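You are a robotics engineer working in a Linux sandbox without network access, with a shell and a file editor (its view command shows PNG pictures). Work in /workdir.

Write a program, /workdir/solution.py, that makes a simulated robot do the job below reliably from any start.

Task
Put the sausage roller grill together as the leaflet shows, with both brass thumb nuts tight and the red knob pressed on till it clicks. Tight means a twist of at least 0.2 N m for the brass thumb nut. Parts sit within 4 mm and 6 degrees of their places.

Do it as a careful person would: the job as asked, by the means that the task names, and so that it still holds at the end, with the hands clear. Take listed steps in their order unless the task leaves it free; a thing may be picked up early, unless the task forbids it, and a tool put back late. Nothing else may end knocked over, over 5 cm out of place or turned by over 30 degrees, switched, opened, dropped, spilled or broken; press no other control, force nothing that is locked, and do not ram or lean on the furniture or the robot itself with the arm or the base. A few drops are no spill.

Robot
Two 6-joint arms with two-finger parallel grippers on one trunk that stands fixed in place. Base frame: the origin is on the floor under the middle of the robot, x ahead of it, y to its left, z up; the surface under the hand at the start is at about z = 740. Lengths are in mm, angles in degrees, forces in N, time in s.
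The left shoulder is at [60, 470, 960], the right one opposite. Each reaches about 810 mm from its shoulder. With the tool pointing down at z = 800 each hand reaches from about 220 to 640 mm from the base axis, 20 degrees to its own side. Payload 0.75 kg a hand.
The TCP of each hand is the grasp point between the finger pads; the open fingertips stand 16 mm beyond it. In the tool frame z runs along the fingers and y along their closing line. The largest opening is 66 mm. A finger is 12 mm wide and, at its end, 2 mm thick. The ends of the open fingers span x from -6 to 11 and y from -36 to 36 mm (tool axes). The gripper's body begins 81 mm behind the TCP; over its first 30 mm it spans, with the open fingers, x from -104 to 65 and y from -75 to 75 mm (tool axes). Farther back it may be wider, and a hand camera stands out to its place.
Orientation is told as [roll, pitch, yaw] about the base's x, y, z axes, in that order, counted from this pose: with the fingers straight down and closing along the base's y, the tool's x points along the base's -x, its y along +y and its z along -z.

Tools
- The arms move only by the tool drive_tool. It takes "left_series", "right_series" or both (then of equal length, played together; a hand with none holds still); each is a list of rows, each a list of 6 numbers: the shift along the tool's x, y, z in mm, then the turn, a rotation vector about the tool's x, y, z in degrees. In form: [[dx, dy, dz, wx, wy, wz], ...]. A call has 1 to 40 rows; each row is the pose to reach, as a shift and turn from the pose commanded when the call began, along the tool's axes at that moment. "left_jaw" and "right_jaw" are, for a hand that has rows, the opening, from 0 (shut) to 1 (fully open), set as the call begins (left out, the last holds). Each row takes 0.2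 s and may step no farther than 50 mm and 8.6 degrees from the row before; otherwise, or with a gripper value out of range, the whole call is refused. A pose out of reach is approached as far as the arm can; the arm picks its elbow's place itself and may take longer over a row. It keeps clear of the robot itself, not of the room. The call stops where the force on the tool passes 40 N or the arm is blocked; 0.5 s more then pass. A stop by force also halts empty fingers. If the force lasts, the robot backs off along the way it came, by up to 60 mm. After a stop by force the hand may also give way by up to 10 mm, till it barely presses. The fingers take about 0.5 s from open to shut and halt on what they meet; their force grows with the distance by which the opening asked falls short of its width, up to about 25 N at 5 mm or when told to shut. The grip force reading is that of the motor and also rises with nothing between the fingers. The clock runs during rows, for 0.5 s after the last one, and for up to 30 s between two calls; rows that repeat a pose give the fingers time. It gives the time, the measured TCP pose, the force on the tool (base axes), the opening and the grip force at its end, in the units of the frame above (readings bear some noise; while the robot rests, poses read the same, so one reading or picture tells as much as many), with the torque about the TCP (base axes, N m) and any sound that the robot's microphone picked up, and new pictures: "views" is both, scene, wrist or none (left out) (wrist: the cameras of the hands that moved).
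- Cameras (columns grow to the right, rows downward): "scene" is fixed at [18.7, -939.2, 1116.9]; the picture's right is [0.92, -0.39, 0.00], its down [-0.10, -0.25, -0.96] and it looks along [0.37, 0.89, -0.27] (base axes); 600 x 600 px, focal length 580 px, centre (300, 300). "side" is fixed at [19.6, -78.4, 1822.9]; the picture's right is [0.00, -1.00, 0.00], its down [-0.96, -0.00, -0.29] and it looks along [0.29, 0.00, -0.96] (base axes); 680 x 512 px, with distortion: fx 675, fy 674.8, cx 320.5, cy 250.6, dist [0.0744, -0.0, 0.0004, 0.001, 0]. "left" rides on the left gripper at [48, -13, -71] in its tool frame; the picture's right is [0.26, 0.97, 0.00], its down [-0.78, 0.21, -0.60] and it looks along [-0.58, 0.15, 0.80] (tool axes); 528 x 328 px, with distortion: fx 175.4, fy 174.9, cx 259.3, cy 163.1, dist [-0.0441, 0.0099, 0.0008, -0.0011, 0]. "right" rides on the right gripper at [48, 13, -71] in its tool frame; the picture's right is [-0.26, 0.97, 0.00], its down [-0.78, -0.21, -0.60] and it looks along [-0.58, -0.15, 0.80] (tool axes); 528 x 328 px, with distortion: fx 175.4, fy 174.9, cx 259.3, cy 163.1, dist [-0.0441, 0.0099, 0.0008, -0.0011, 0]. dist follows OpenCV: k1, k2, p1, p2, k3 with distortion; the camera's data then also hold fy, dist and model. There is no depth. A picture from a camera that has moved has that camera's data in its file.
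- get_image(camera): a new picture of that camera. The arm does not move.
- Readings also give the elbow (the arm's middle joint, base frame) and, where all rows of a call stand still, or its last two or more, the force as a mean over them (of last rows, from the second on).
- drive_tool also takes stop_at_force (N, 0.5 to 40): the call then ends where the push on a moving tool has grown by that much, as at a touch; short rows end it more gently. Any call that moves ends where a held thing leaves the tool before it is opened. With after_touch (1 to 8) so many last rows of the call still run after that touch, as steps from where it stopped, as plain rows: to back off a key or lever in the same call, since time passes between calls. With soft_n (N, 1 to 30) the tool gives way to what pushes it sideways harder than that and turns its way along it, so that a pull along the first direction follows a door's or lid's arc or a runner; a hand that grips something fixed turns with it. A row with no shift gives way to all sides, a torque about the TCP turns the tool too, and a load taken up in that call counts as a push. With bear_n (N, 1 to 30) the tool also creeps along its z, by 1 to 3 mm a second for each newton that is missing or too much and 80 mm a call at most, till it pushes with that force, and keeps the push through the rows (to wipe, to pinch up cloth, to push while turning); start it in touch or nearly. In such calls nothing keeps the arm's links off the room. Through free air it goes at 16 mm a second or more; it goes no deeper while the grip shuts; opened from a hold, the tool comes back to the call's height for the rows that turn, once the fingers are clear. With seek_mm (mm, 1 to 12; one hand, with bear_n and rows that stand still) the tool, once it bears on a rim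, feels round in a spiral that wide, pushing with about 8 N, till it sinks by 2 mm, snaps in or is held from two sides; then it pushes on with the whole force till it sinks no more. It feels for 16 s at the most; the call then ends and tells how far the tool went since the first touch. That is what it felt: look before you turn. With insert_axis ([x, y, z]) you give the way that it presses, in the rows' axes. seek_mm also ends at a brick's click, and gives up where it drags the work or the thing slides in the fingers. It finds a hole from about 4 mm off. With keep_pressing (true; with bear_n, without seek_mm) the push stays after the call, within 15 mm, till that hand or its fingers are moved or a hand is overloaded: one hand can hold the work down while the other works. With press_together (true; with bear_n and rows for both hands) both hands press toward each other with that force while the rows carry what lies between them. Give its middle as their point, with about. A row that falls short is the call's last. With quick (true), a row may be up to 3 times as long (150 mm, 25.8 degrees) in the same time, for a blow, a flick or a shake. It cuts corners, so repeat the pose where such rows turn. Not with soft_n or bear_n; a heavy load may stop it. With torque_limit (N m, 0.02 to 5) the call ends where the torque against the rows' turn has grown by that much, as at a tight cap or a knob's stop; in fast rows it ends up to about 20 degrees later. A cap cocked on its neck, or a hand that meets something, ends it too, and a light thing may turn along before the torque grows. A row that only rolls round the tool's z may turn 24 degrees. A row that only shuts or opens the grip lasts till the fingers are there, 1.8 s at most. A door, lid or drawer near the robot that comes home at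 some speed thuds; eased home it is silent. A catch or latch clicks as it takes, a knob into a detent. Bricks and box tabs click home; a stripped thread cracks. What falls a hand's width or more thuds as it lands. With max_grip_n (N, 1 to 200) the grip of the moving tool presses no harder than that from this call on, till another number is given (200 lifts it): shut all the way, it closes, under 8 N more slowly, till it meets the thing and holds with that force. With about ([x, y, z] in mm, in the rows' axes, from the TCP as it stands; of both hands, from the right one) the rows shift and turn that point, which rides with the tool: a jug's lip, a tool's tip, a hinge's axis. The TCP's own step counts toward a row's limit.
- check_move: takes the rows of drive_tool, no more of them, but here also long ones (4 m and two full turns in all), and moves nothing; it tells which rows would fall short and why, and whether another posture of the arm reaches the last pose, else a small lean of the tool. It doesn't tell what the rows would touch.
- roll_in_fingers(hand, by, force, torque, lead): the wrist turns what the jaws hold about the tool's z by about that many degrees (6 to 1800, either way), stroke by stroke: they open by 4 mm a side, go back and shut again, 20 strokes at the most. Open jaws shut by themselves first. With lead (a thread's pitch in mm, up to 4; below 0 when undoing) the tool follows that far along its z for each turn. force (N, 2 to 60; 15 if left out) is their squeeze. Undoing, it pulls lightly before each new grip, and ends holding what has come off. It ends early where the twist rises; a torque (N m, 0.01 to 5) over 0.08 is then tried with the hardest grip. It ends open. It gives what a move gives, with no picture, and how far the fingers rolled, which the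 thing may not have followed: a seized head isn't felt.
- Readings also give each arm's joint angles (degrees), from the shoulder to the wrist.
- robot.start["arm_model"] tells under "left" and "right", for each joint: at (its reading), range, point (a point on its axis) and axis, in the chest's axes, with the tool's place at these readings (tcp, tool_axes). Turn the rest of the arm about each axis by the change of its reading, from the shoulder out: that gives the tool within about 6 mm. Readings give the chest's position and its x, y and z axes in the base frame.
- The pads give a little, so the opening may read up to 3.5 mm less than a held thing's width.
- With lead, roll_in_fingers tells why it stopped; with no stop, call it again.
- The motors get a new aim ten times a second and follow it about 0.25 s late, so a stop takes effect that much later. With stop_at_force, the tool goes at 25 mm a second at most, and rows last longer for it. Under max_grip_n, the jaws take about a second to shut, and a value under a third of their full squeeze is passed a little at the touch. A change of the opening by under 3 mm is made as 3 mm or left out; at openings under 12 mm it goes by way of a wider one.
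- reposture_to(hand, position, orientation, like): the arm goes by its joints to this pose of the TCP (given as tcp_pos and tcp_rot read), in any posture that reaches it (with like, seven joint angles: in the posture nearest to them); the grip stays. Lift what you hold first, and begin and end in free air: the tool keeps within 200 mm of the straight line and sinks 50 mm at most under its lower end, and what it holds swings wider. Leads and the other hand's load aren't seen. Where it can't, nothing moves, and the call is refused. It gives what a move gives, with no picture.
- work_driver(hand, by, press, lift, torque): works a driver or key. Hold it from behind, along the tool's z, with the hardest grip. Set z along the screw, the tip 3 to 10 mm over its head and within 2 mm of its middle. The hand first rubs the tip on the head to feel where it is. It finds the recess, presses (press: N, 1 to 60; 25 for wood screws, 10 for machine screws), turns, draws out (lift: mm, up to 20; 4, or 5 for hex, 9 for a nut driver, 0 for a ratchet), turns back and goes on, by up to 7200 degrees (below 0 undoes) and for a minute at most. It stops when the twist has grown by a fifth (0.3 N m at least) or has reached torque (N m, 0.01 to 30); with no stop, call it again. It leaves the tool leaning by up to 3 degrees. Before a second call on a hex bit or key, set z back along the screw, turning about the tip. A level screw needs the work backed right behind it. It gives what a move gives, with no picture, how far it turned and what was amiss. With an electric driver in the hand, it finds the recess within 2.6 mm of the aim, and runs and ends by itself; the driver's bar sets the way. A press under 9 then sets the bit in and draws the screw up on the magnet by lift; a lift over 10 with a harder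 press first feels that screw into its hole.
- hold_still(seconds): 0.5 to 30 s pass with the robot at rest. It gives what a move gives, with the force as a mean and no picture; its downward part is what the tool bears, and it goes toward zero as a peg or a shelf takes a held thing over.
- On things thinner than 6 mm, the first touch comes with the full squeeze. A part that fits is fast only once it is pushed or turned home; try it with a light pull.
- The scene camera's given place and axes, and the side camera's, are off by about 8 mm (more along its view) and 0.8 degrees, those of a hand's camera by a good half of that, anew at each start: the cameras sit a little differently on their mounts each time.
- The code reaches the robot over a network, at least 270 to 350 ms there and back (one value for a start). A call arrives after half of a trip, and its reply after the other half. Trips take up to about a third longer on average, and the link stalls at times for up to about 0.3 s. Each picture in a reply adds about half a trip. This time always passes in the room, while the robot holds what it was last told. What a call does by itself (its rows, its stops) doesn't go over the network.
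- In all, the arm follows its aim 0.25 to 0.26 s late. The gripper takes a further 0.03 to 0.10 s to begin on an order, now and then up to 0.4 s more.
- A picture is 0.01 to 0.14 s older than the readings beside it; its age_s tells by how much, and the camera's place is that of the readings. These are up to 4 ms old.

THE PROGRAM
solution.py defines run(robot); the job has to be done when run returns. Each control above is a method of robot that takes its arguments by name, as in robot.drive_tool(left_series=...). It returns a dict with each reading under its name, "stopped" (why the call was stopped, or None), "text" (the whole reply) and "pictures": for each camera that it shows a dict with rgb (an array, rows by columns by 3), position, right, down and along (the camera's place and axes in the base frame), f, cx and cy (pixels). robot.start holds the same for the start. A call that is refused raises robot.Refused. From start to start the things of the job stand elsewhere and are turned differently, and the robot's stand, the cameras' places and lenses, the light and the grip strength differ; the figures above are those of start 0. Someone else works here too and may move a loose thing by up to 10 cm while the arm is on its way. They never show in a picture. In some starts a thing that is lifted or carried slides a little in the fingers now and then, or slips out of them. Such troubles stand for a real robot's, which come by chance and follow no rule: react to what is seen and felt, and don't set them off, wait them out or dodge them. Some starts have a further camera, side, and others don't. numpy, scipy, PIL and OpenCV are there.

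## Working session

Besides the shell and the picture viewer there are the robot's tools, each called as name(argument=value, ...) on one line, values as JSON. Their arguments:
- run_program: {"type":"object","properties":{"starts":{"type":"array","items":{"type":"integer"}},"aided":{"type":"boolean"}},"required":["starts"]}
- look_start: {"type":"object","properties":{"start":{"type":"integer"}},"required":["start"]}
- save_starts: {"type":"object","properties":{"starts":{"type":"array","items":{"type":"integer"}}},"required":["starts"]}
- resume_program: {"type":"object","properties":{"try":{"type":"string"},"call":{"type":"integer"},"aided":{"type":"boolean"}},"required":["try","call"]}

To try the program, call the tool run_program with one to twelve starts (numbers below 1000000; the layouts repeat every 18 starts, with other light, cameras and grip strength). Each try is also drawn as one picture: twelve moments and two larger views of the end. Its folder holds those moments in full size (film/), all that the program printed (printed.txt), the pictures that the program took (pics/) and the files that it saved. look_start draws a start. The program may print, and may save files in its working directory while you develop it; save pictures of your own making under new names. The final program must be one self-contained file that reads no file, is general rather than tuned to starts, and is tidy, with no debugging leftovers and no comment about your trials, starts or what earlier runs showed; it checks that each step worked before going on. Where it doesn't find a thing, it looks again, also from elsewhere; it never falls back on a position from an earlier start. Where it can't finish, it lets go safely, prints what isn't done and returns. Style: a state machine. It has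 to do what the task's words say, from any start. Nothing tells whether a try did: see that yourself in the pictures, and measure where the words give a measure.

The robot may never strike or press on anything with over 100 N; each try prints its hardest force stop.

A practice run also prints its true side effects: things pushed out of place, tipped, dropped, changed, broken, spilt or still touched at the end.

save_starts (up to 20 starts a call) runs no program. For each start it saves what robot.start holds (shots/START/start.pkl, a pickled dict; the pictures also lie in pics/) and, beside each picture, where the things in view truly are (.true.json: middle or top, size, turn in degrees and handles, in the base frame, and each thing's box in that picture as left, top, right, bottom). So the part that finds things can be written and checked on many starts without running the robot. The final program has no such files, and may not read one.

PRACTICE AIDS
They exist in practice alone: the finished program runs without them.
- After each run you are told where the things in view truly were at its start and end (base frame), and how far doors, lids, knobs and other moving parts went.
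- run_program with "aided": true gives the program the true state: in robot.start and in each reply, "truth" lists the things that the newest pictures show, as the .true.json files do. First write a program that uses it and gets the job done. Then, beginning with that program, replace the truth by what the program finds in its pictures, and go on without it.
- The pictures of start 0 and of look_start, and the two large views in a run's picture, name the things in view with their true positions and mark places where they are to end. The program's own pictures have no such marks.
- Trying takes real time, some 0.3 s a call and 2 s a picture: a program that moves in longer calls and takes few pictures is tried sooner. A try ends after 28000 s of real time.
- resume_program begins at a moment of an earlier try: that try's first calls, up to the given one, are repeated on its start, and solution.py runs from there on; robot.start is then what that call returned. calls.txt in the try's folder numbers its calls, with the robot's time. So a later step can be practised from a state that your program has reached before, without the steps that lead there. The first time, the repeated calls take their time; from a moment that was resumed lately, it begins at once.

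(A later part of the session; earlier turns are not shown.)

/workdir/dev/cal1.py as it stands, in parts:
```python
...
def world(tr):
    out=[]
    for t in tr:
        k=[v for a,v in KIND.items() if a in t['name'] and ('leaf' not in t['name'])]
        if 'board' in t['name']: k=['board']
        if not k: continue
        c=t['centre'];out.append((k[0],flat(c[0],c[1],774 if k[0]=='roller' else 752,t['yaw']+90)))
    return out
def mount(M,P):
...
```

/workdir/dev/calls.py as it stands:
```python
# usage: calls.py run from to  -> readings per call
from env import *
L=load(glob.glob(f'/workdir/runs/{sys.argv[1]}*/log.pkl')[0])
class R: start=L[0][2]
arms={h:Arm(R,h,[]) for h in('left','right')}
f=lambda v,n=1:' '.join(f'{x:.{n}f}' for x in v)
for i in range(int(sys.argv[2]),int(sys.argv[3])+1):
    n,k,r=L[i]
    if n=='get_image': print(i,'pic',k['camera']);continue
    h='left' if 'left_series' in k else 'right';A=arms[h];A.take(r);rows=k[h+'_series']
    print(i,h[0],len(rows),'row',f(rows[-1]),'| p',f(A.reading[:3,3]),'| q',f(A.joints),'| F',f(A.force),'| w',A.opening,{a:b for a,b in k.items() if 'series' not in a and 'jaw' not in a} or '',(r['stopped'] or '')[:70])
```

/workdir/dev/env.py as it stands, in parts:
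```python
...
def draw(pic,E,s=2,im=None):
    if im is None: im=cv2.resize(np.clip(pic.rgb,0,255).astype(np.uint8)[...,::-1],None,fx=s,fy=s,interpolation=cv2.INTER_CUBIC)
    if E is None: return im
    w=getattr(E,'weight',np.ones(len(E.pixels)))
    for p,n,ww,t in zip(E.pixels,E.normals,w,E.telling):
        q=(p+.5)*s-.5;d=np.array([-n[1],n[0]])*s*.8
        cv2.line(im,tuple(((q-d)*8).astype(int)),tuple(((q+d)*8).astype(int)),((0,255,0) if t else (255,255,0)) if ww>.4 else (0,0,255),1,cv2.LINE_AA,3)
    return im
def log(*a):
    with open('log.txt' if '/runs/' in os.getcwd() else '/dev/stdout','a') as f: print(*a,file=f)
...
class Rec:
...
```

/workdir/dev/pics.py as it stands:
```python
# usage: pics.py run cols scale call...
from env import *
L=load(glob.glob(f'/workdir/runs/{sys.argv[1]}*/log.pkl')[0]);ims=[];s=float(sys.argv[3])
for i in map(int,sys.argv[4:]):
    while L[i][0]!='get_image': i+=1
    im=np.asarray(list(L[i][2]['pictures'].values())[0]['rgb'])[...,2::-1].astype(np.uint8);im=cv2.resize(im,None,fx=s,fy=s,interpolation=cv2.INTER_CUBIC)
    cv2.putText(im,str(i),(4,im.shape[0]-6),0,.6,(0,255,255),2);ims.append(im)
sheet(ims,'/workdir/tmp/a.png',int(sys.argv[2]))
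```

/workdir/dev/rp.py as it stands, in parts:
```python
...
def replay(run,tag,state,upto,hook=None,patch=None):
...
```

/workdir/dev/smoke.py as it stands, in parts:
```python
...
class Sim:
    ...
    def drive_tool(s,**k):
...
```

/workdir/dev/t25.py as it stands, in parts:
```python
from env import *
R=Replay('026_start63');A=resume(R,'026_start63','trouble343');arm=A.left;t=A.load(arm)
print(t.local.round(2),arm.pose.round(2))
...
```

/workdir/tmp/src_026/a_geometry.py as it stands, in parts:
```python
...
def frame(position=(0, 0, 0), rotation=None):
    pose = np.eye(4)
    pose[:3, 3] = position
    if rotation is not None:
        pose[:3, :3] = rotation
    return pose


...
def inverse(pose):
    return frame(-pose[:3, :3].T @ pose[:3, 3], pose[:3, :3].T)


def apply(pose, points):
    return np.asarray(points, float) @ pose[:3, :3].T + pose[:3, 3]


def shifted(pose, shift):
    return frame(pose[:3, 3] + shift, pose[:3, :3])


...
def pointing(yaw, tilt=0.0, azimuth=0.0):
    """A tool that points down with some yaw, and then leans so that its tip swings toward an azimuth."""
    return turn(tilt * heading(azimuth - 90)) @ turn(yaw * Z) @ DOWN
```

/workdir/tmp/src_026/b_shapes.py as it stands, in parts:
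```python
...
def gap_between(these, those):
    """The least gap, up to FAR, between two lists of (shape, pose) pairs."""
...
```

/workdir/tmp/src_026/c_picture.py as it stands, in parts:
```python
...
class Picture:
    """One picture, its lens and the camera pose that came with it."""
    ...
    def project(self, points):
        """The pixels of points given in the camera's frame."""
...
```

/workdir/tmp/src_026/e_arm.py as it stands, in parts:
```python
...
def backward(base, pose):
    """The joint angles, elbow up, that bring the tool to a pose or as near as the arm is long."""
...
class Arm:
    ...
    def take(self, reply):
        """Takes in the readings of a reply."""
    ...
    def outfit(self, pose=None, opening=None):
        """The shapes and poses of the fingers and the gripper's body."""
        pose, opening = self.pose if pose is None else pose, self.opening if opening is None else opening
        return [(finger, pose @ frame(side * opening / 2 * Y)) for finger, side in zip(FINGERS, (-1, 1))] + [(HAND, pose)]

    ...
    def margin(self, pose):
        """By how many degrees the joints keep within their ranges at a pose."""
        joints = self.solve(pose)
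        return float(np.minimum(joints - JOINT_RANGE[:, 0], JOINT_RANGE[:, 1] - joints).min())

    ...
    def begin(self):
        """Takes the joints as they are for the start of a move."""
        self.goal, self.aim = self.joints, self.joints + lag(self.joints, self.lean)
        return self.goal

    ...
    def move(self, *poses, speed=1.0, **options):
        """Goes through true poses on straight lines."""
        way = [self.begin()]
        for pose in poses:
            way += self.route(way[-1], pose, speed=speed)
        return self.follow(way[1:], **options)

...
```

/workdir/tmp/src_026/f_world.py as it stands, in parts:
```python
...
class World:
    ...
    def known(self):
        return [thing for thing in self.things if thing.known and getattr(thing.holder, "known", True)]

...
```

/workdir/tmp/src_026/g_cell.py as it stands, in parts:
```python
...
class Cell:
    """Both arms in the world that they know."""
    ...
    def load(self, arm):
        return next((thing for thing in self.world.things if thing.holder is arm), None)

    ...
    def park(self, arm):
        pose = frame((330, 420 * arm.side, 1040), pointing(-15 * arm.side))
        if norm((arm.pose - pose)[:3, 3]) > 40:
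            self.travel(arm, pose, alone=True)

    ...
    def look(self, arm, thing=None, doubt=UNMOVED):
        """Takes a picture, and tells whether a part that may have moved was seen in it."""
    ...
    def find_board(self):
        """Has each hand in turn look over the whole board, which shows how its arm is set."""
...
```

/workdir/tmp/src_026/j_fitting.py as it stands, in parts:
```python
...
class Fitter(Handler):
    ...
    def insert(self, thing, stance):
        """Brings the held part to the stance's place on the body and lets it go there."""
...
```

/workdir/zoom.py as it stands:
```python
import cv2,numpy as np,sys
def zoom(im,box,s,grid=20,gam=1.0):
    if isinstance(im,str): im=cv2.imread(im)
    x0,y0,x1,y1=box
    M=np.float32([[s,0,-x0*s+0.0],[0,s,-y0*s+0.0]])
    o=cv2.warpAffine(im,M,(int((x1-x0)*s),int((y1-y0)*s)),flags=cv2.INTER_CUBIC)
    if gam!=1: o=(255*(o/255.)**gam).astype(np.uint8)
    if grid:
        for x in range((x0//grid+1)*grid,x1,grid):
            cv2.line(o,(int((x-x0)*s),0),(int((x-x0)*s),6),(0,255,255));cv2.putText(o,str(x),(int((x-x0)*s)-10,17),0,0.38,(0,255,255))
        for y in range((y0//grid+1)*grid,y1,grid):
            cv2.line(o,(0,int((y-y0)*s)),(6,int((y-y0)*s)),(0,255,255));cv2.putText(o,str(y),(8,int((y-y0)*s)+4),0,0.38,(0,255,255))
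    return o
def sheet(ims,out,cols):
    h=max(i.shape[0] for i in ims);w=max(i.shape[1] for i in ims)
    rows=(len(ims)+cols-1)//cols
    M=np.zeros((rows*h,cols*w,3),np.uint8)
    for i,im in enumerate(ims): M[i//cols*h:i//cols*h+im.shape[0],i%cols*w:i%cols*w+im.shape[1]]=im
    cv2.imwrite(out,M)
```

View /workdir/tmp/a.png

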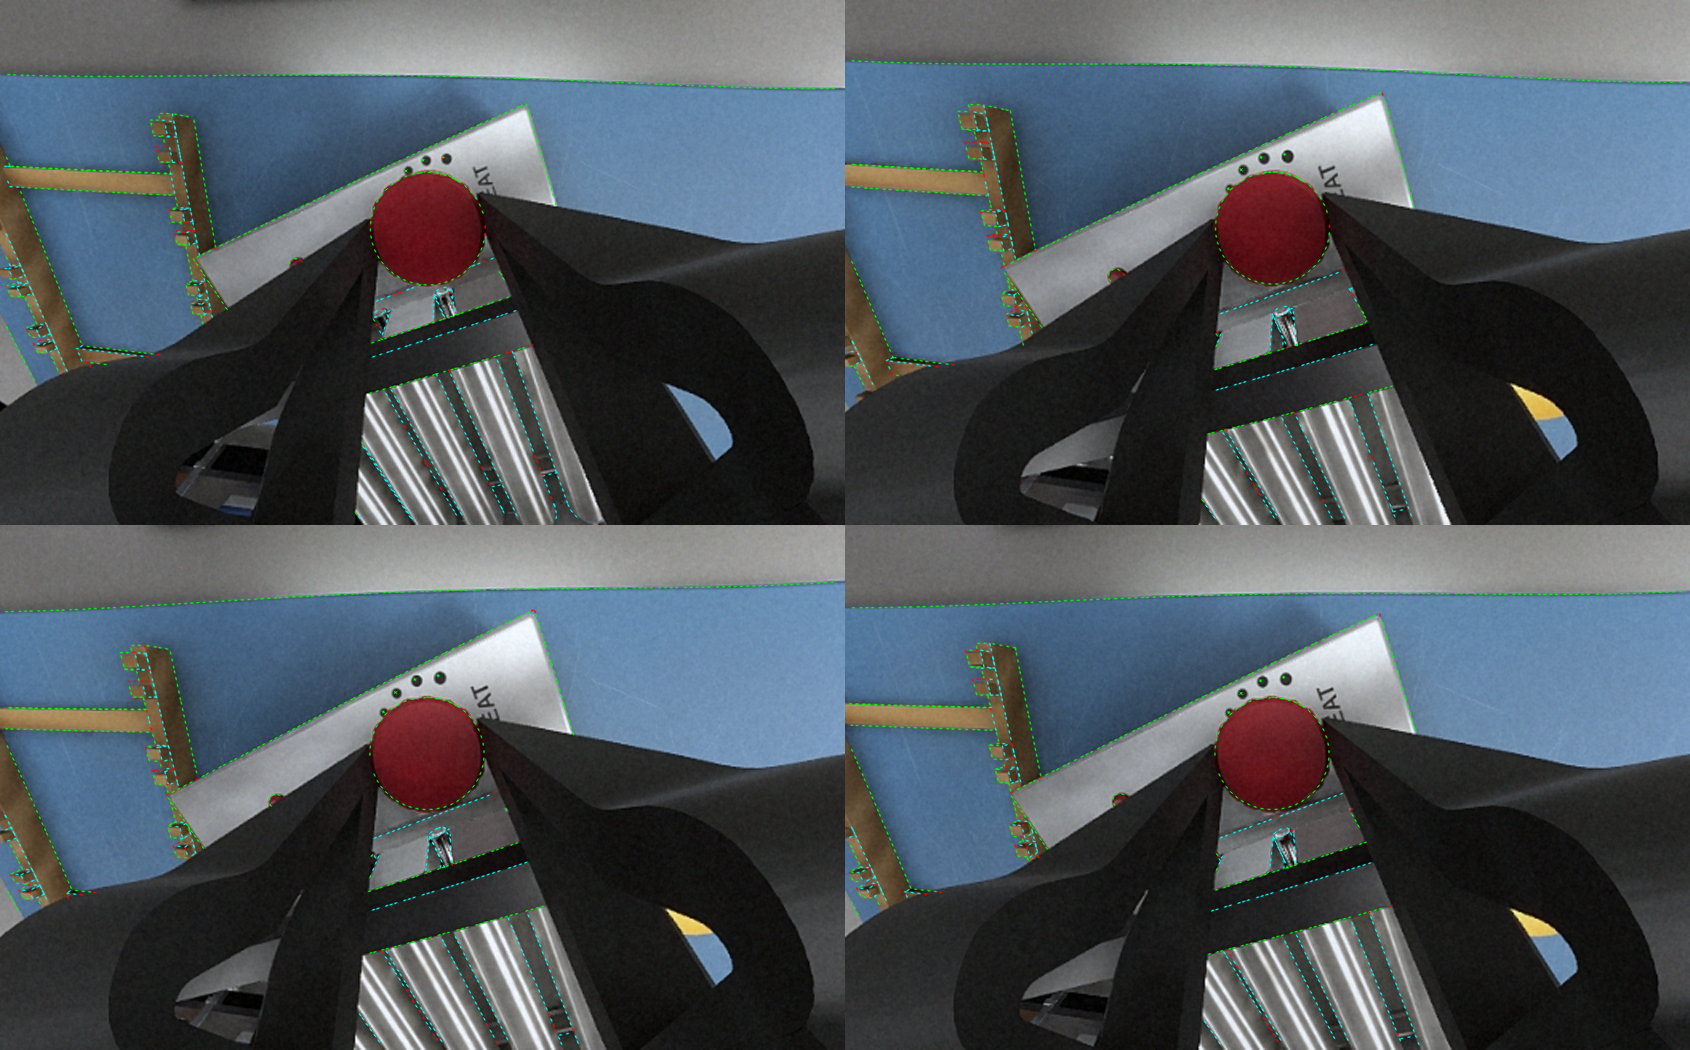

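```bash
cd /workdir/dev; export OMP_NUM_THREADS=1 OPENBLAS_NUM_THREADS=1; cat > t26.py <<'E'
from rp import *
env.log=lambda *a:None
def hook(C,arm,i):
    if i in want:
        sh,po=arm.outfit()[1]
        for o in C.world.known():
            if o.kind in('nut','bar'):
                p=apply(inverse(po)@o.pose,o.shape.skin);g=np.array([sh.gap(x[None]) for x in p])
                if g.min()<15:
                    k=np.argsort(g)[:4];print(i,o.kind,g[k].round(1),p[k].round().tolist())
                    if o.kind=='nut': print('   centre top',apply(inverse(po)@o.pose,16*Z).round(1),'axis',(inverse(po)@o.pose)[:3,2])
want=[655,691,695]
replay('026_start47','theknob','fetch',697,hook)
E
python t26.py | cut -c1-200; cat fing.py | head -40
```

```text
655 bar [7.8 8.4 9.  9.6] [[-21.0, 16.0, -16.0], [-21.0, 11.0, -16.0], [-22.0, 6.0, -16.0], [-23.0, 16.0, -17.0]]
655 nut [8.4 8.6 9.1 9.7] [[-17.0, 23.0, -31.0], [-19.0, 23.0, -32.0], [-14.0, 24.0, -30.0], [-21.0, 23.0, -29.0]]
   centre top [-19.5  36.  -32. ] axis [ 0.33  0.01 -0.94]
691 bar [6.4 6.9 7.2 7.5] [[-19.0, 11.0, -15.0], [-18.0, 16.0, -15.0], [-20.0, 6.0, -16.0], [-20.0, 16.0, -16.0]]
691 nut [7.6 7.8 8.2 8.9] [[-14.0, 23.0, -30.0], [-16.0, 23.0, -31.0], [-11.0, 24.0, -30.0], [-9.0, 25.0, -29.0]]
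   centre top [-16.1  35.7 -31.5] axis [ 0.34 -0.02 -0.94]
695 bar [6.8 6.8 7.5 7.8] [[-18.0, 16.0, -15.0], [-19.0, 11.0, -15.0], [-20.0, 6.0, -16.0], [-21.0, 16.0, -16.0]]
695 nut [7.5 7.7 8.2 8.9] [[-14.0, 23.0, -30.0], [-16.0, 23.0, -31.0], [-12.0, 24.0, -29.0], [-10.0, 25.0, -29.0]]
   centre top [-16.7  35.5 -31.3] axis [ 0.34 -0.01 -0.94]
Trouble in fit: stopped in row 14 (right hand): the arm was blocked (hand on something outside); the commanded pose is now the measured one
end 698 drive_tool
from env import *
F=dict(a0=-1.03,a1=8.6,t=2,zt=16,bx=-26.06,bz=-55,ox=16.86,oy=20.2,oz=-25,ix=17,iz=-25,sk=6.82)
def finger(g,side):
    g=type('g',(),g);s=Shape();m=np.array([1,side,1])
    P=lambda *a:np.array(a)*m
    s.solid([P(g.a0,0,g.zt),P(g.a1,0,g.zt),P(g.a0,g.t,g.zt),P(g.a1,g.t,g.zt),P(g.bx,g.sk,g.bz),P(g.ox,g.oy,g.oz),P(g.ix,4,g.iz),P(g.bx,g.oy,g.bz),P(20,g.sk,-45),P(20,28,-45)],BLACK)
    s.solid([P(x,y,z) for x,z in ((20,-38),(27,-45),(31,-52),(31,-62),(-28,-58),(-28,-80),(22,-80)) for y in (6,28)],BLACK)
    s.line(P(g.a0,0,g.zt),P(g.a1,0,g.zt),step=.8)
    s.line(P(g.a0,0,g.zt),P(g.bx,g.sk,g.bz),step=.8)
    s.line(P(g.a1,g.t,g.zt),P(g.ox,g.oy,g.oz),step=.8)
    return s.finish()
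MOUNT={}
def data():
    out=[]
    for s in (1,6,15,23):
        L=load(f'/workdir/runs/005_start{s}/log.pkl')
        for h in ('right','left'):
            P=[(Picture(r['pictures'][h]),r[h+'_gripper_width']) for n,k,r in L if h+'_jaw' in k][:4]
            P+=[(Picture(r['pictures'][h]),r[h+'_gripper_width']) for n,k,r in L if h+'_series' in k][7::5]
            r=L[0][2];out.append((s,h,inverse(read_pose(r,h))@Picture(r['pictures'][h]).given,P))
    for s in range(18):
        if s in (1,6,15): continue
        r=pickle.load(open(f'/workdir/shots/{s}/start.pkl','rb'))
        for h in ('right','left'):
            p=Picture(r['pictures'][h]);out.append((s,h,inverse(read_pose(r,h))@p.given,[(p,r[h+'_gripper_width'])]))
    return out
def things(g,w): return [(finger(g,s),frame((0,s*w/2,0))) for s in (-1,1)]
if __name__=='__main__':
    D=data();names=['a0','a1','bx','ox','oy','sk'];nG=len(names)
    e=np.zeros((len(D),6));F0=dict(F)
    for it,reach in enumerate((25,20,14,8,5,4,3,3)):
        n=nG+6*len(D);Hs=np.zeros((n,n));b=np.zeros(n);res=[]
        for k,(s,h,M,P) in enumerate(D):
            C=nudged(M,e[k])
            for p,w in P:
                T=things(F,w);E=Edges(p,C,T,reach)
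                J=np.zeros((len(E.points),nG+6));J[:,nG:]=-E.jacobian(C[:3,3])
                for j,nm in enumerate(names):
                    T2=things(dict(F,**{nm:F[nm]+1e-4}),w)
                    for o in (0,1):
```

```bash
cd /workdir/dev; export OMP_NUM_THREADS=1 OPENBLAS_NUM_THREADS=1; cat > t27.py <<'E'
from rp import *
env.log=lambda *a:None
ims=[]
def hook(C,arm,i):
    if i in want:
        s=2.2;im=draw(arm.picture,None,s);im=np.clip(255*(im/255.)**0.6,0,255).astype(np.uint8)
        for sh,po in arm.partner.outfit():
            p=apply(inverse(arm.camera)@po,sh.skin);p=p[p[:,2]>10];px=arm.picture.project(p)
            for q in px: cv2.circle(im,tuple(((q+.5)*s).astype(int)),1,(0,255,255) if sh is not HAND else (255,0,255),-1)
        ims.append(im)
want=[250,252,254,259]
replay('026_start63','bar2','fetch',260,hook)
sheet(ims,'/workdir/tmp/a.png',2)
E
python t27.py | cut -c1-200
```

```text
end 261 drive_tool
```

View /workdir/tmp/a.png

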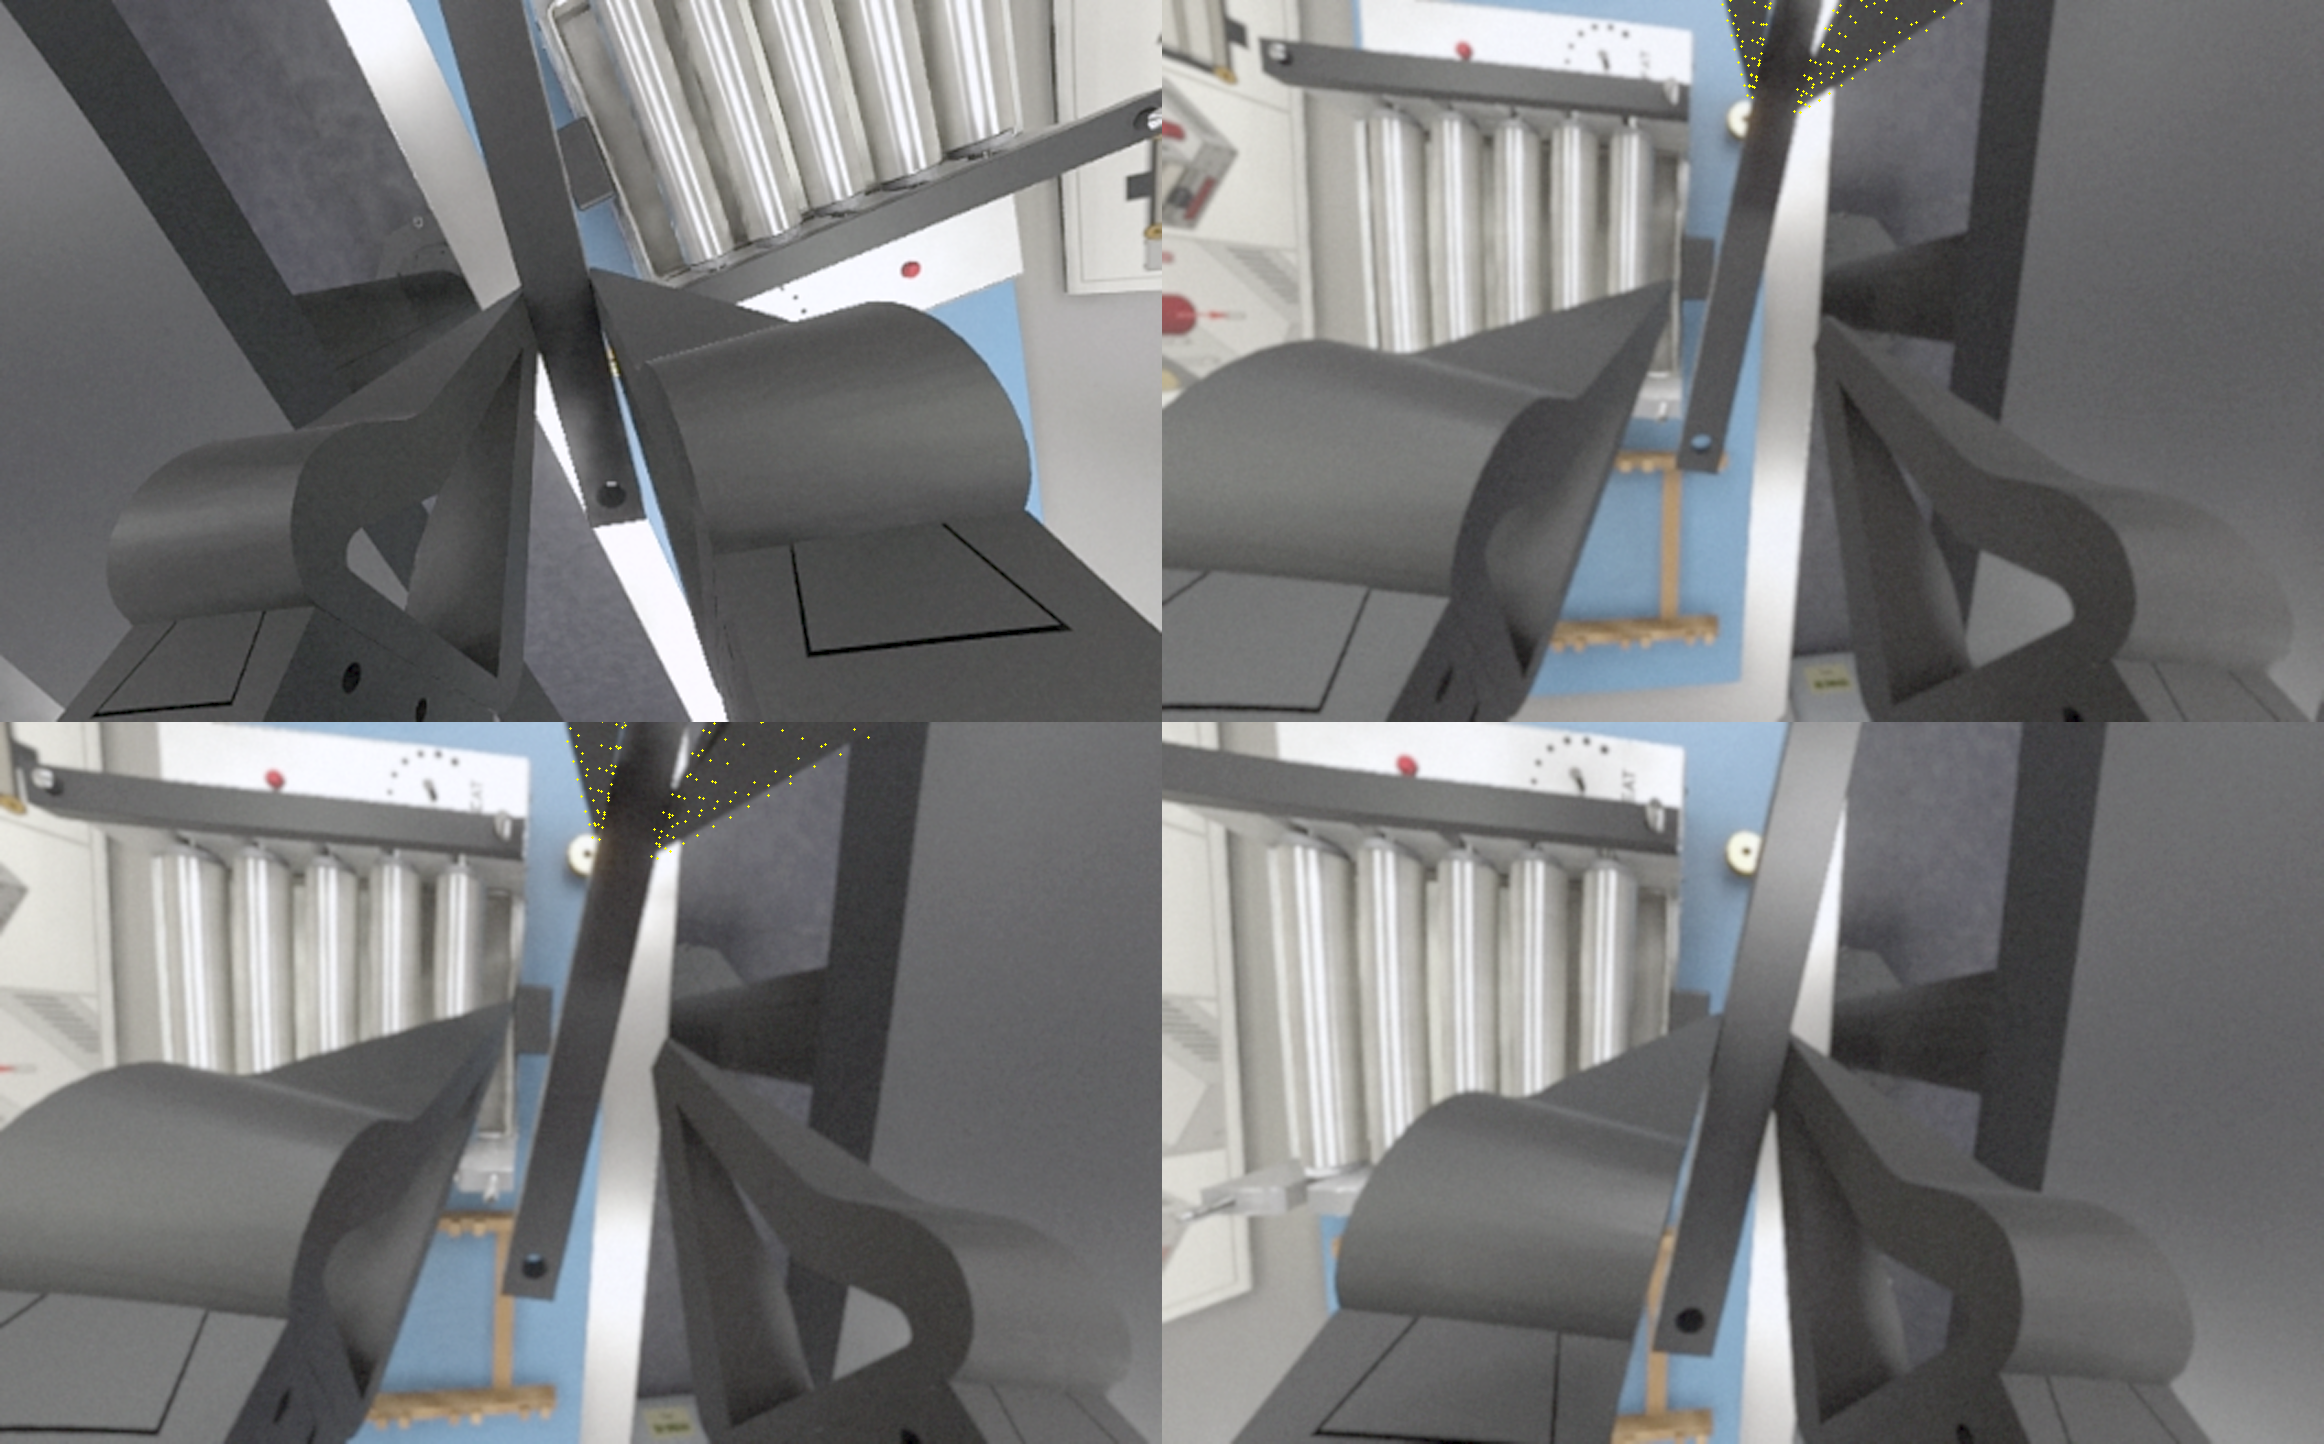

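```bash
cd /workdir; cat > solution.py <<'E'
import sys;sys.path.insert(0,'/workdir/dev')
from env import *
def run(robot):
    robot=Rec(robot);C=Cell(robot);A,B=C.right,C.left;C.find_board();C.park(B);out=[]
    def go(q0,q1,n):
        aims=[q0+(q1-q0)*s for s in np.linspace(0,1,n)[1:]]
        while aims:
            rows,aims=A.rows(aims);r=robot.drive_tool(right_series=rows,right_jaw=0.5);A.take(r)
        A.joints=np.array(r['right_joint angles'])[[0,1,3,4,5,6]]*1.;A.joints[1:3]=backward(A.shoulder,A.reading)[1:3]
    q=A.begin().copy()
    for roll in (-170,-90,0,90):
        q1=np.array([45,33,10,0,-43,roll*1.]);go(q,q1,30);q=q1
        target=apply(A.pose,-40*Z)
        for d in (130,):
            pose=frame(target-pointing(-15,15,-40)@(d*SIGHT+B.mount[:3,3]),pointing(-15,15,-40));pose=shifted(pose,45*Z)
            log(pose[:3,3],B.margin(pose),A.pose[:3,3],gap_between(B.outfit(pose),A.outfit()))
            B.move(shifted(pose,120*Y),pose);r=A.joints;A.joints=np.array(B.reply['right_joint angles'])[[0,1,3,4,5,6]]*1.;A.joints[1:3]=backward(A.shoulder,A.reading)[1:3]
            C.look(B);out.append((B.picture.data,B.camera,A.pose,A.opening))
            B.move(shifted(pose,170*Y))
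    pickle.dump(out,open('out.pkl','wb'))
E
```

```text
(no output)
```

run_program(starts=[1])

```text
start 1: the program ran to its end; ended at 56 s after 22 calls; force stops 0; side effects: none; picture: runs/030_start1/film.png
truly, at the start (base frame, mm): roller grill body middle [520.0, -61.0, 818.0], turned -90.0 degrees; grease pan middle [548.0, -295.0, 762.0], turned -90.0 degrees; steel roller middle [395.0, 215.0, 774.0], turned -90.0 degrees; steel roller middle [453.0, 215.0, 774.0], turned -90.0 degrees; steel roller middle [511.0, 215.0, 774.0], turned -90.0 degrees; steel roller middle [569.0, 215.0, 774.0], turned -90.0 degrees; steel roller middle [627.0, 215.0, 774.0], turned -90.0 degrees; black keeper bar middle [550.0, -412.0, 757.0], turned -90.0 degrees; black keeper bar middle [550.0, -462.0, 757.0], turned -90.0 degrees; brass thumb nut middle [362.0, -126.0, 760.0], turned 179.0 degrees; brass thumb nut middle [366.0, -383.0, 760.0], turned -99.0 degrees; red heat knob middle [370.0, -442.0, 763.0], turned -14.0 degrees; blue prep board middle [510.0, -60.0, 746.0], turned -90.0 degrees; roller cradle middle [510.0, 215.0, 764.0], turned -90.0 degrees
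truly, at the end (base frame, mm): roller grill body middle [520.0, -61.0, 818.0], turned -90.0 degrees; grease pan middle [548.0, -295.0, 762.0], turned -90.0 degrees; steel roller middle [395.0, 215.0, 774.0], turned -90.0 degrees; steel roller middle [453.0, 215.0, 774.0], turned -90.0 degrees; steel roller middle [511.0, 215.0, 774.0], turned -90.0 degrees; steel roller middle [569.0, 215.0, 774.0], turned -90.0 degrees; steel roller middle [627.0, 215.0, 774.0], turned -90.0 degrees; black keeper bar middle [550.0, -412.0, 757.0], turned -90.0 degrees; black keeper bar middle [550.0, -462.0, 757.0], turned -90.0 degrees; brass thumb nut middle [362.0, -126.0, 760.0], turned 179.0 degrees; brass thumb nut middle [366.0, -383.0, 760.0], turned -99.0 degrees; red heat knob middle [370.0, -442.0, 763.0], turned -14.0 degrees; blue prep board middle [510.0, -60.0, 746.0], turned -90.0 degrees; roller cradle middle [510.0, 215.0, 764.0], turned -90.0 degrees; roller grill leaflet middle [809.0, -49.0, 873.0], turned -87.0 degrees
```

```bash
cd /workdir/dev; export OMP_NUM_THREADS=1 OPENBLAS_NUM_THREADS=1; cat ../runs/030*/log.txt; cat > t28.py <<'E'
from env import *
ims=[]
for data,cam,pose,w in pickle.load(open(sorted(glob.glob('/workdir/runs/*/out.pkl'))[-1],'rb')):
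    pic=Picture(data);s=2.6;im=draw(pic,None,s);im=np.clip(255*(im/255.)**0.6,0,255).astype(np.uint8)
    for sh,po in [(finger, pose @ frame(side * w / 2 * Y)) for finger, side in zip(FINGERS, (-1, 1))] + [(HAND, pose)]:
        p=apply(inverse(cam)@po,sh.skin);p=p[p[:,2]>10];px=pic.project(p)
        for q in px: cv2.circle(im,tuple(((q+.5)*s).astype(int)),1,(0,255,255) if sh is not HAND else (255,0,255),-1)
    ims.append(im[:620,200:1200])
sheet(ims,'/workdir/tmp/a.png',2)
E
python t28.py
```

```text
      track board 0 0.64/164 37.2 [11.2 -3.1  0.  -0.   0.  -3. ]
[ 463.55  -66.17 1113.06] -0.976589993445927 [ 473.    -54.59 1013.32] 24.760676807097113
[ 463.99  -67.35 1110.35] -1.044908438525752 [ 473.42  -55.9  1010.8 ] 25.563807742271074
[ 464.37  -67.52 1108.2 ] -0.9944032817281538 [ 473.84  -56.16 1008.59] 15.015550101036908
[ 463.76  -66.85 1108.21] -1.0599055941582947 [ 473.16  -55.49 1008.65] 24.900657111468078
```

View /workdir/tmp/a.png

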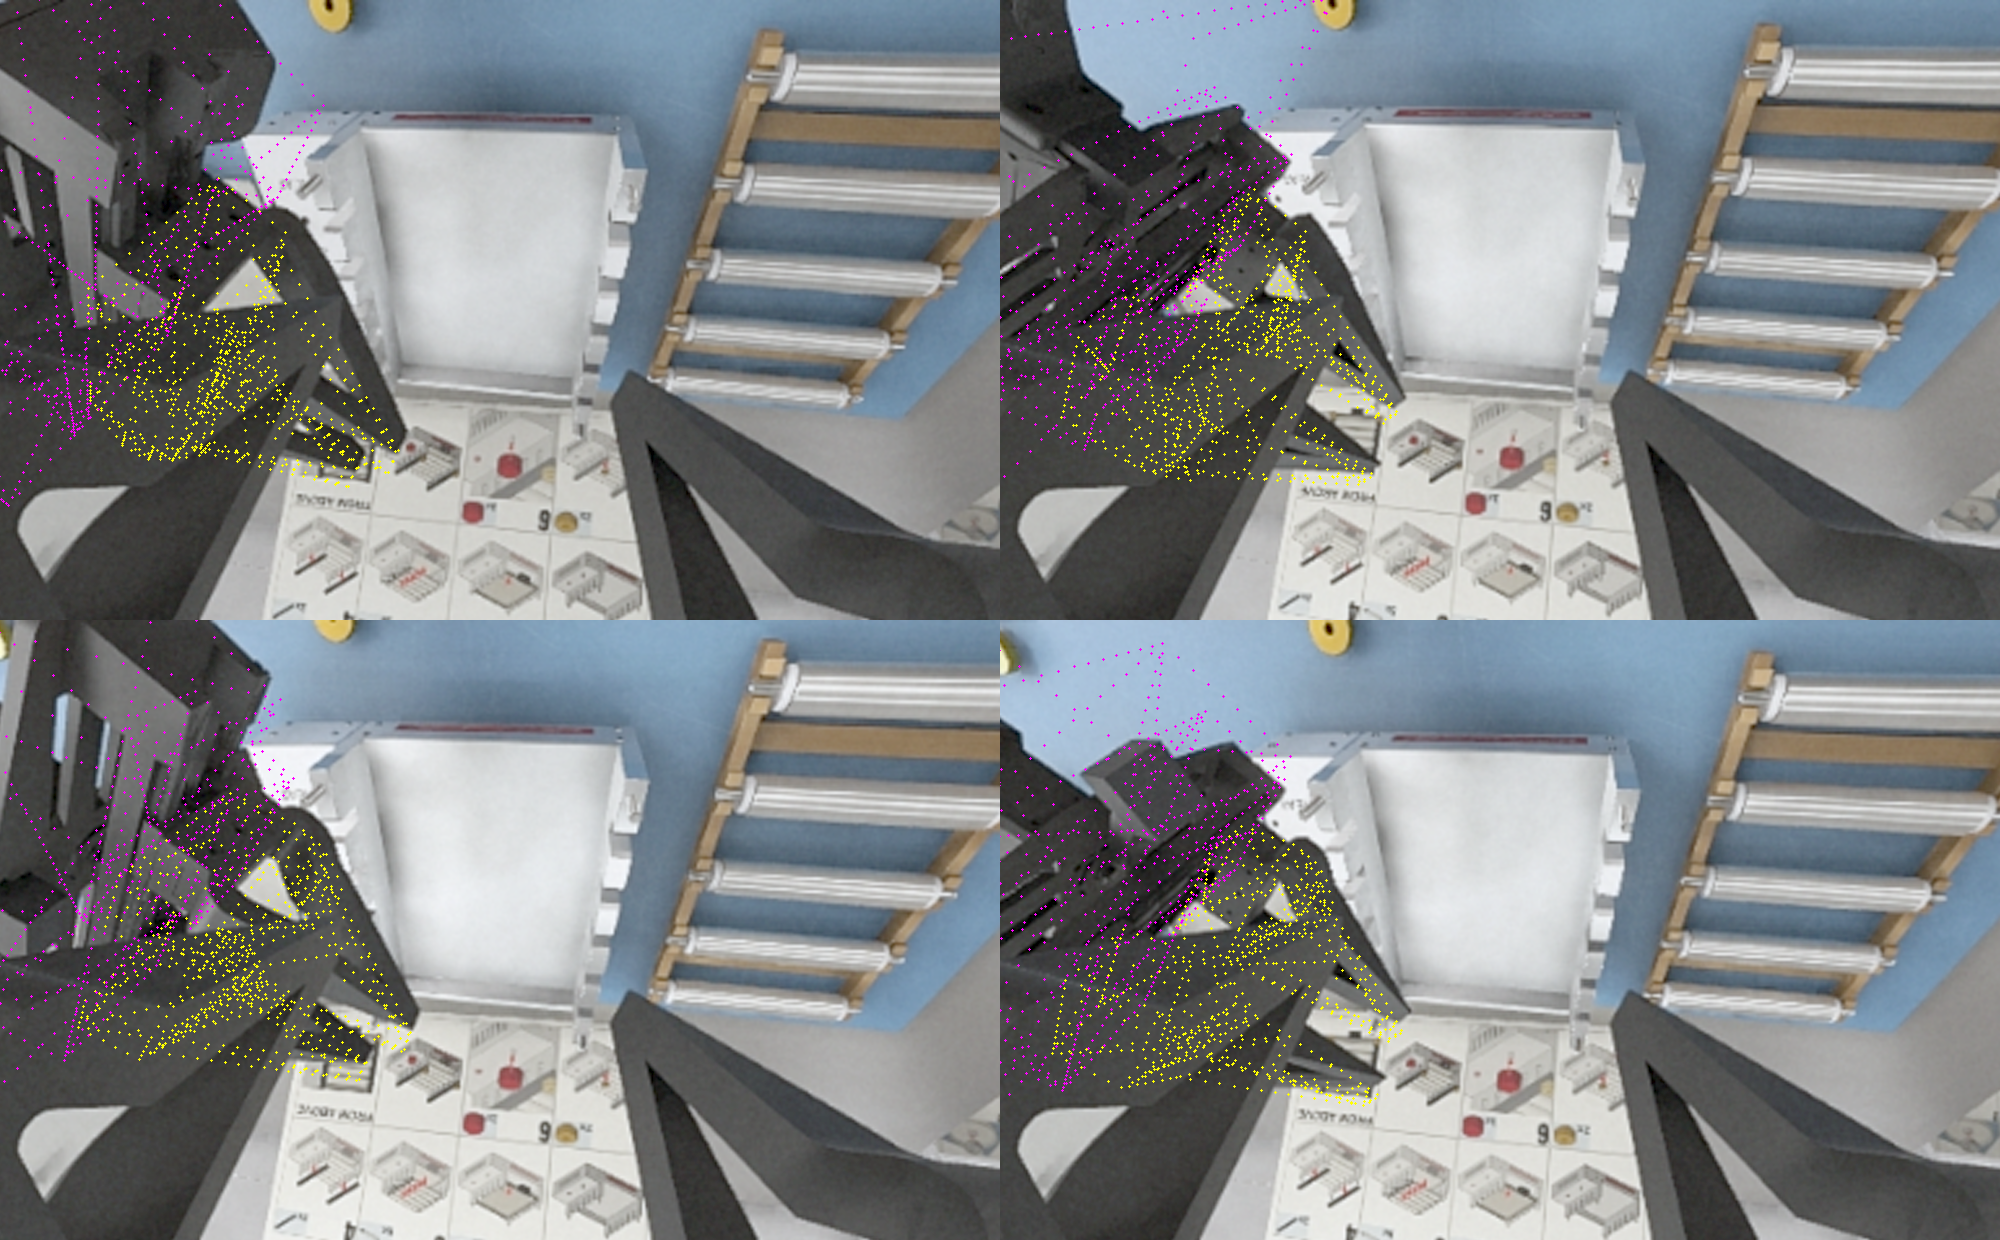

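```bash
cd /workdir/dev; export OMP_NUM_THREADS=1 OPENBLAS_NUM_THREADS=1; sed -n '/choose bar 1/,/choose bar 2/p' ../runs/026_start20/log.txt | grep -v "track\|checkpoint" | cut -c1-150 | head -50; echo;  sed -n '/choose bar 2/,/choose nut 1/p' ../runs/026_start64/log.txt | grep -v "track\|checkpoint" | cut -c1-150 | head -70
```

```text
== choose bar 1 506.2 call 268
== fetch bar 1 506.2 call 268
plan [('r', 0, [3.0, 0.0, 18.0]), ('r', 0, [3.0, 0.0, 18.0])]
      ODD board 0.29/62
      ODD board 0.29/71
  gripped bar 15.0 [-0.9 -0.1 -0.1  0.2  0.2 -0.3]
      ODD board 0.13/55
== fit bar 1 519.9 call 278
  steer [[-0.5, -0.1, 0.3], [-0.5, -0.6, 0.5]] 0.76/119
  lowered [[0.4, -1.4, -2.9], [0.2, -1.0, -10.9]] [-5.1 -3.7  0.6]
  steer [[0.1, -0.2, -0.5], [0.1, 0.1, -1.0]] 0.74/99
  lowered [[0.6, 1.0, -7.5], [0.6, 0.9, -6.9]] [ 0.5 -1.   0.9]
  down [[0.5, -0.5, 0.3], [0.5, 0.4, 0.7]] [1.6 0.6 6.3]
  released True [[1.8, 1.5, 13.3], [1.6, 0.5, 5.1]]
  confirmed [[2.5, 0.4, 10.8], [2.4, -0.1, 4.6]]
TROUBLE in fit: bar 1 is not in its place
== recover bar 1 557.3 call 298
== fetch bar 1 566.9 call 306
plan [('r', 2, [3.0, 0.0, 18.0]), ('r', 0, [3.0, 0.0, 18.0])]
      ODD board 0.31/30
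  gripped bar 15.0 [-0.1 -0.1 -0.4  0.  -0.1  0.1]
== fit bar 1 582.3 call 314
      ODD board 0.11/27
  steer [[0.4, 0.9, 4.2], [0.4, 1.0, 1.7]] 0.66/192
  steer [[-1.1, -0.8, -0.9], [-1.1, -1.3, -1.7]] 0.71/140
  steer [[-0.4, -0.0, 0.9], [-0.4, 1.1, -0.1]] 0.73/141
  lowered [[-3.4, 0.1, -10.4], [-3.4, -0.5, -9.4]] [-6.3 -3.7  0. ]
  steer [[-3.4, 0.4, -1.2], [-3.4, 1.1, 0.2]] 0.74/130
  steer [[-1.1, 1.5, -0.6], [-1.1, -0.3, 0.9]] 0.62/126
  steer [[-1.3, 1.7, -0.2], [-1.3, -0.0, 0.9]] 0.59/131
  lowered [[0.7, 1.7, -1.2], [0.8, -0.1, 0.0]] [-18.6  -9.1   9.5]
      ODD roller 0.31/36
  lowered [[2.9, 2.2, -8.5], [2.9, -0.3, -9.3]] [-20.7 -10.5  10.2]
  down [[3.5, 2.4, 0.4], [3.5, -0.5, -1.6]] [-8.7 -2.3 12.9]
      ODD roller 0.30/36
  released True [[-2.5, 1.0, 2.9], [-2.3, -4.6, 9.8]]
  confirmed [[-2.3, 0.9, 3.1], [-2.1, -4.0, 9.9]]
TROUBLE in fit: bar 1 is not in its place
== recover bar 1 642.9 call 354
== fetch bar 1 652.5 call 362
plan [('r', 3, [23.0, 0.0, 18.0]), ('r', 0, [23.0, 0.0, 18.0])]
  gripped bar 15.0 [-0.1 -0.3 -0.8  0.2 -0.2 -0.2]
== fit bar 1 667.9 call 373
  steer [[0.4, -0.7, 1.5], [0.4, 0.2, 1.6]] 0.73/136
  lowered [[0.4, -0.6, -4.7], [0.3, -1.8, -10.0]] [9.1 5.5 4.4]
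  steer [[0.6, 0.1, 0.9], [0.6, -0.5, -0.0]] 0.73/115
  lowered [[1.0, -1.2, -8.5], [1.0, -1.2, -6.6]] [1.6 1.3 2. ]
  down [[0.9, 0.1, 1.6], [0.9, 0.5, 2.2]] [-7.  -7.3  1.8]
  down [[0.9, 0.1, -0.4], [0.9, -0.8, 0.2]] [-1.1 -2.2  5.8]
  released True [[-0.1, -0.2, -0.0], [-0.1, -0.6, -0.1]]

== choose bar 2 743.6 call 374
== fetch bar 2 743.6 call 374
plan [('r', 0, [3.0, 0.0, 18.0]), ('r', 0, [3.0, 0.0, 18.0])]
  gripped bar 14.9 [ 0.4 -0.4 -0.1 -0.1  0.2 -0.5]
== fit bar 2 762.3 call 384
  aside 1 0.65/62
  steer [[-0.4, 0.5, 0.6], [-0.4, 0.1, 0.2]] 0.69/60
  lowered [[-0.4, 1.0, -7.3], [-0.4, 1.5, -8.1]] [-3.2 -1.6  0.5]
  steer [[-0.3, -0.6, -0.5], [-0.3, -0.7, -0.7]] 0.58/49
  lowered [[-1.1, -0.3, -7.5], [-1.1, -0.4, -6.8]] [1.2 1.1 2.3]
  down [[-0.6, -0.6, 0.1], [-0.6, 0.1, 0.4]] [4.6 1.8 5.3]
  released True [[0.2, -1.3, 9.2], [0.5, 0.3, 0.4]]
  confirmed [[0.6, -0.4, 6.8], [0.7, 0.5, 0.6]]
TROUBLE in fit: bar 2 is not in its place
== recover bar 2 796.9 call 403
== fetch bar 2 807.5 call 411
plan [('r', 2, [3.0, 0.0, 18.0]), ('r', 0, [3.0, 0.0, 18.0])]
  gripped bar 14.9 [-0.3 -0.6  0.8  0.1 -0.3 -0.1]
== fit bar 2 823.1 call 419
  steer [[-0.3, 0.2, 1.5], [-0.4, -0.1, -3.1]] 0.55/69
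  lowered [[1.9, 0.3, -9.3], [1.9, 0.3, -9.4]] [-10.3  -4.9  -1.4]
  steer [[1.4, -0.5, -0.4], [1.4, -1.5, 1.2]] 0.53/77
  steer [[1.0, -0.7, -0.4], [1.0, -0.7, 0.5]] 0.44/69
  lowered [[0.9, -0.7, -5.8], [0.9, -1.4, -6.3]] [-4.   1.2  5.8]
  down [[0.6, -1.2, 4.4], [0.6, -1.4, 3.4]] [-9.2  0.2 12.4]
  down [[0.5, -1.3, 1.4], [0.5, -1.2, 1.5]] [-19.   -5.4  11.5]
  down [[0.2, -1.2, 1.7], [0.2, -1.1, 0.9]] [-10.4  -0.8  19. ]
  released True [[-0.0, 0.1, 0.1], [-0.0, 0.1, 0.0]]
== fasten bar 2 864.9 call 444
== check bar 2 864.9 call 444
  checked [-0.   0.1  0. ]
== choose nut 1 864.9 call 444
```

```bash
cd /workdir/dev; export OMP_NUM_THREADS=1 OPENBLAS_NUM_THREADS=1; python calls.py 026_start20 288 294 | cut -c1-150; python calls.py 026_start64 395 400 | cut -c1-150; python pics.py 026_start20 2 1.6 290 293; cp ../tmp/a.png ../tmp/b.png; python pics.py 026_start64 2 1.6 396 399; python -c "
import cv2,numpy as np
cv2.imwrite('../tmp/a.png',np.vstack([cv2.imread('../tmp/b.png'),cv2.imread('../tmp/a.png')]))"
```

```text
288 r 2 row 0.5 5.6 -14.7 -0.8 -4.0 0.1 | p 470.0 -160.2 895.0 | q 37.1 43.8 -26.9 -0.2 68.8 34.1 | F 11.0 7.5 -2.1 | w 15.0  
289 r 2 row 0.5 1.0 -1.0 -0.3 0.1 -0.8 | p 470.0 -160.1 895.1 | q 37.2 43.7 -26.8 -0.2 68.7 33.5 | F 7.8 4.8 -3.6 | w 15.0  
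290 pic right
291 r 24 row 4.0 -3.0 24.3 0.9 1.2 0.5 | p 470.1 -159.0 884.9 | q 37.2 44.1 -25.5 -0.1 66.4 33.6 | F 0.5 -1.0 0.9 | w 15.0  
292 pic right
293 r 8 row -0.9 -3.1 7.7 -0.1 -0.0 -0.2 | p 470.0 -160.1 878.6 | q 37.0 44.3 -24.6 0.1 65.1 33.1 | F 1.6 0.6 6.3 | w 15.0  
294 r 3 row 0.0 0.0 0.0 0.0 0.0 0.0 | p 468.7 -161.3 876.9 | q 37.1 44.3 -24.2 -0.0 65.1 33.2 | F 1.6 1.1 1.9 | w 24.0  
395 pic right
396 r 24 row 1.7 -4.7 25.1 1.0 1.2 0.2 | p 514.6 -214.7 884.5 | q 27.7 48.0 -32.3 4.5 72.9 35.9 | F 1.2 1.1 2.3 | w 14.9  
397 pic right
398 r 8 row 0.2 -0.5 7.8 -0.3 0.0 0.1 | p 514.2 -214.8 877.9 | q 27.5 48.1 -31.2 5.0 71.4 35.8 | F 4.6 1.8 5.3 | w 14.9  
399 r 3 row 0.0 0.0 0.0 0.0 0.0 0.0 | p 513.5 -215.5 878.5 | q 27.4 48.1 -31.3 5.1 71.9 35.7 | F -5.3 -2.6 -2.0 | w 23.9  
400 r 3 row -0.2 4.7 -62.8 -1.3 -1.6 -0.0 | p 512.6 -216.6 918.9 | q 27.4 45.7 -35.0 4.8 77.9 36.1 | F 1.1 -0.4 -3.8 | w 23.9  
```

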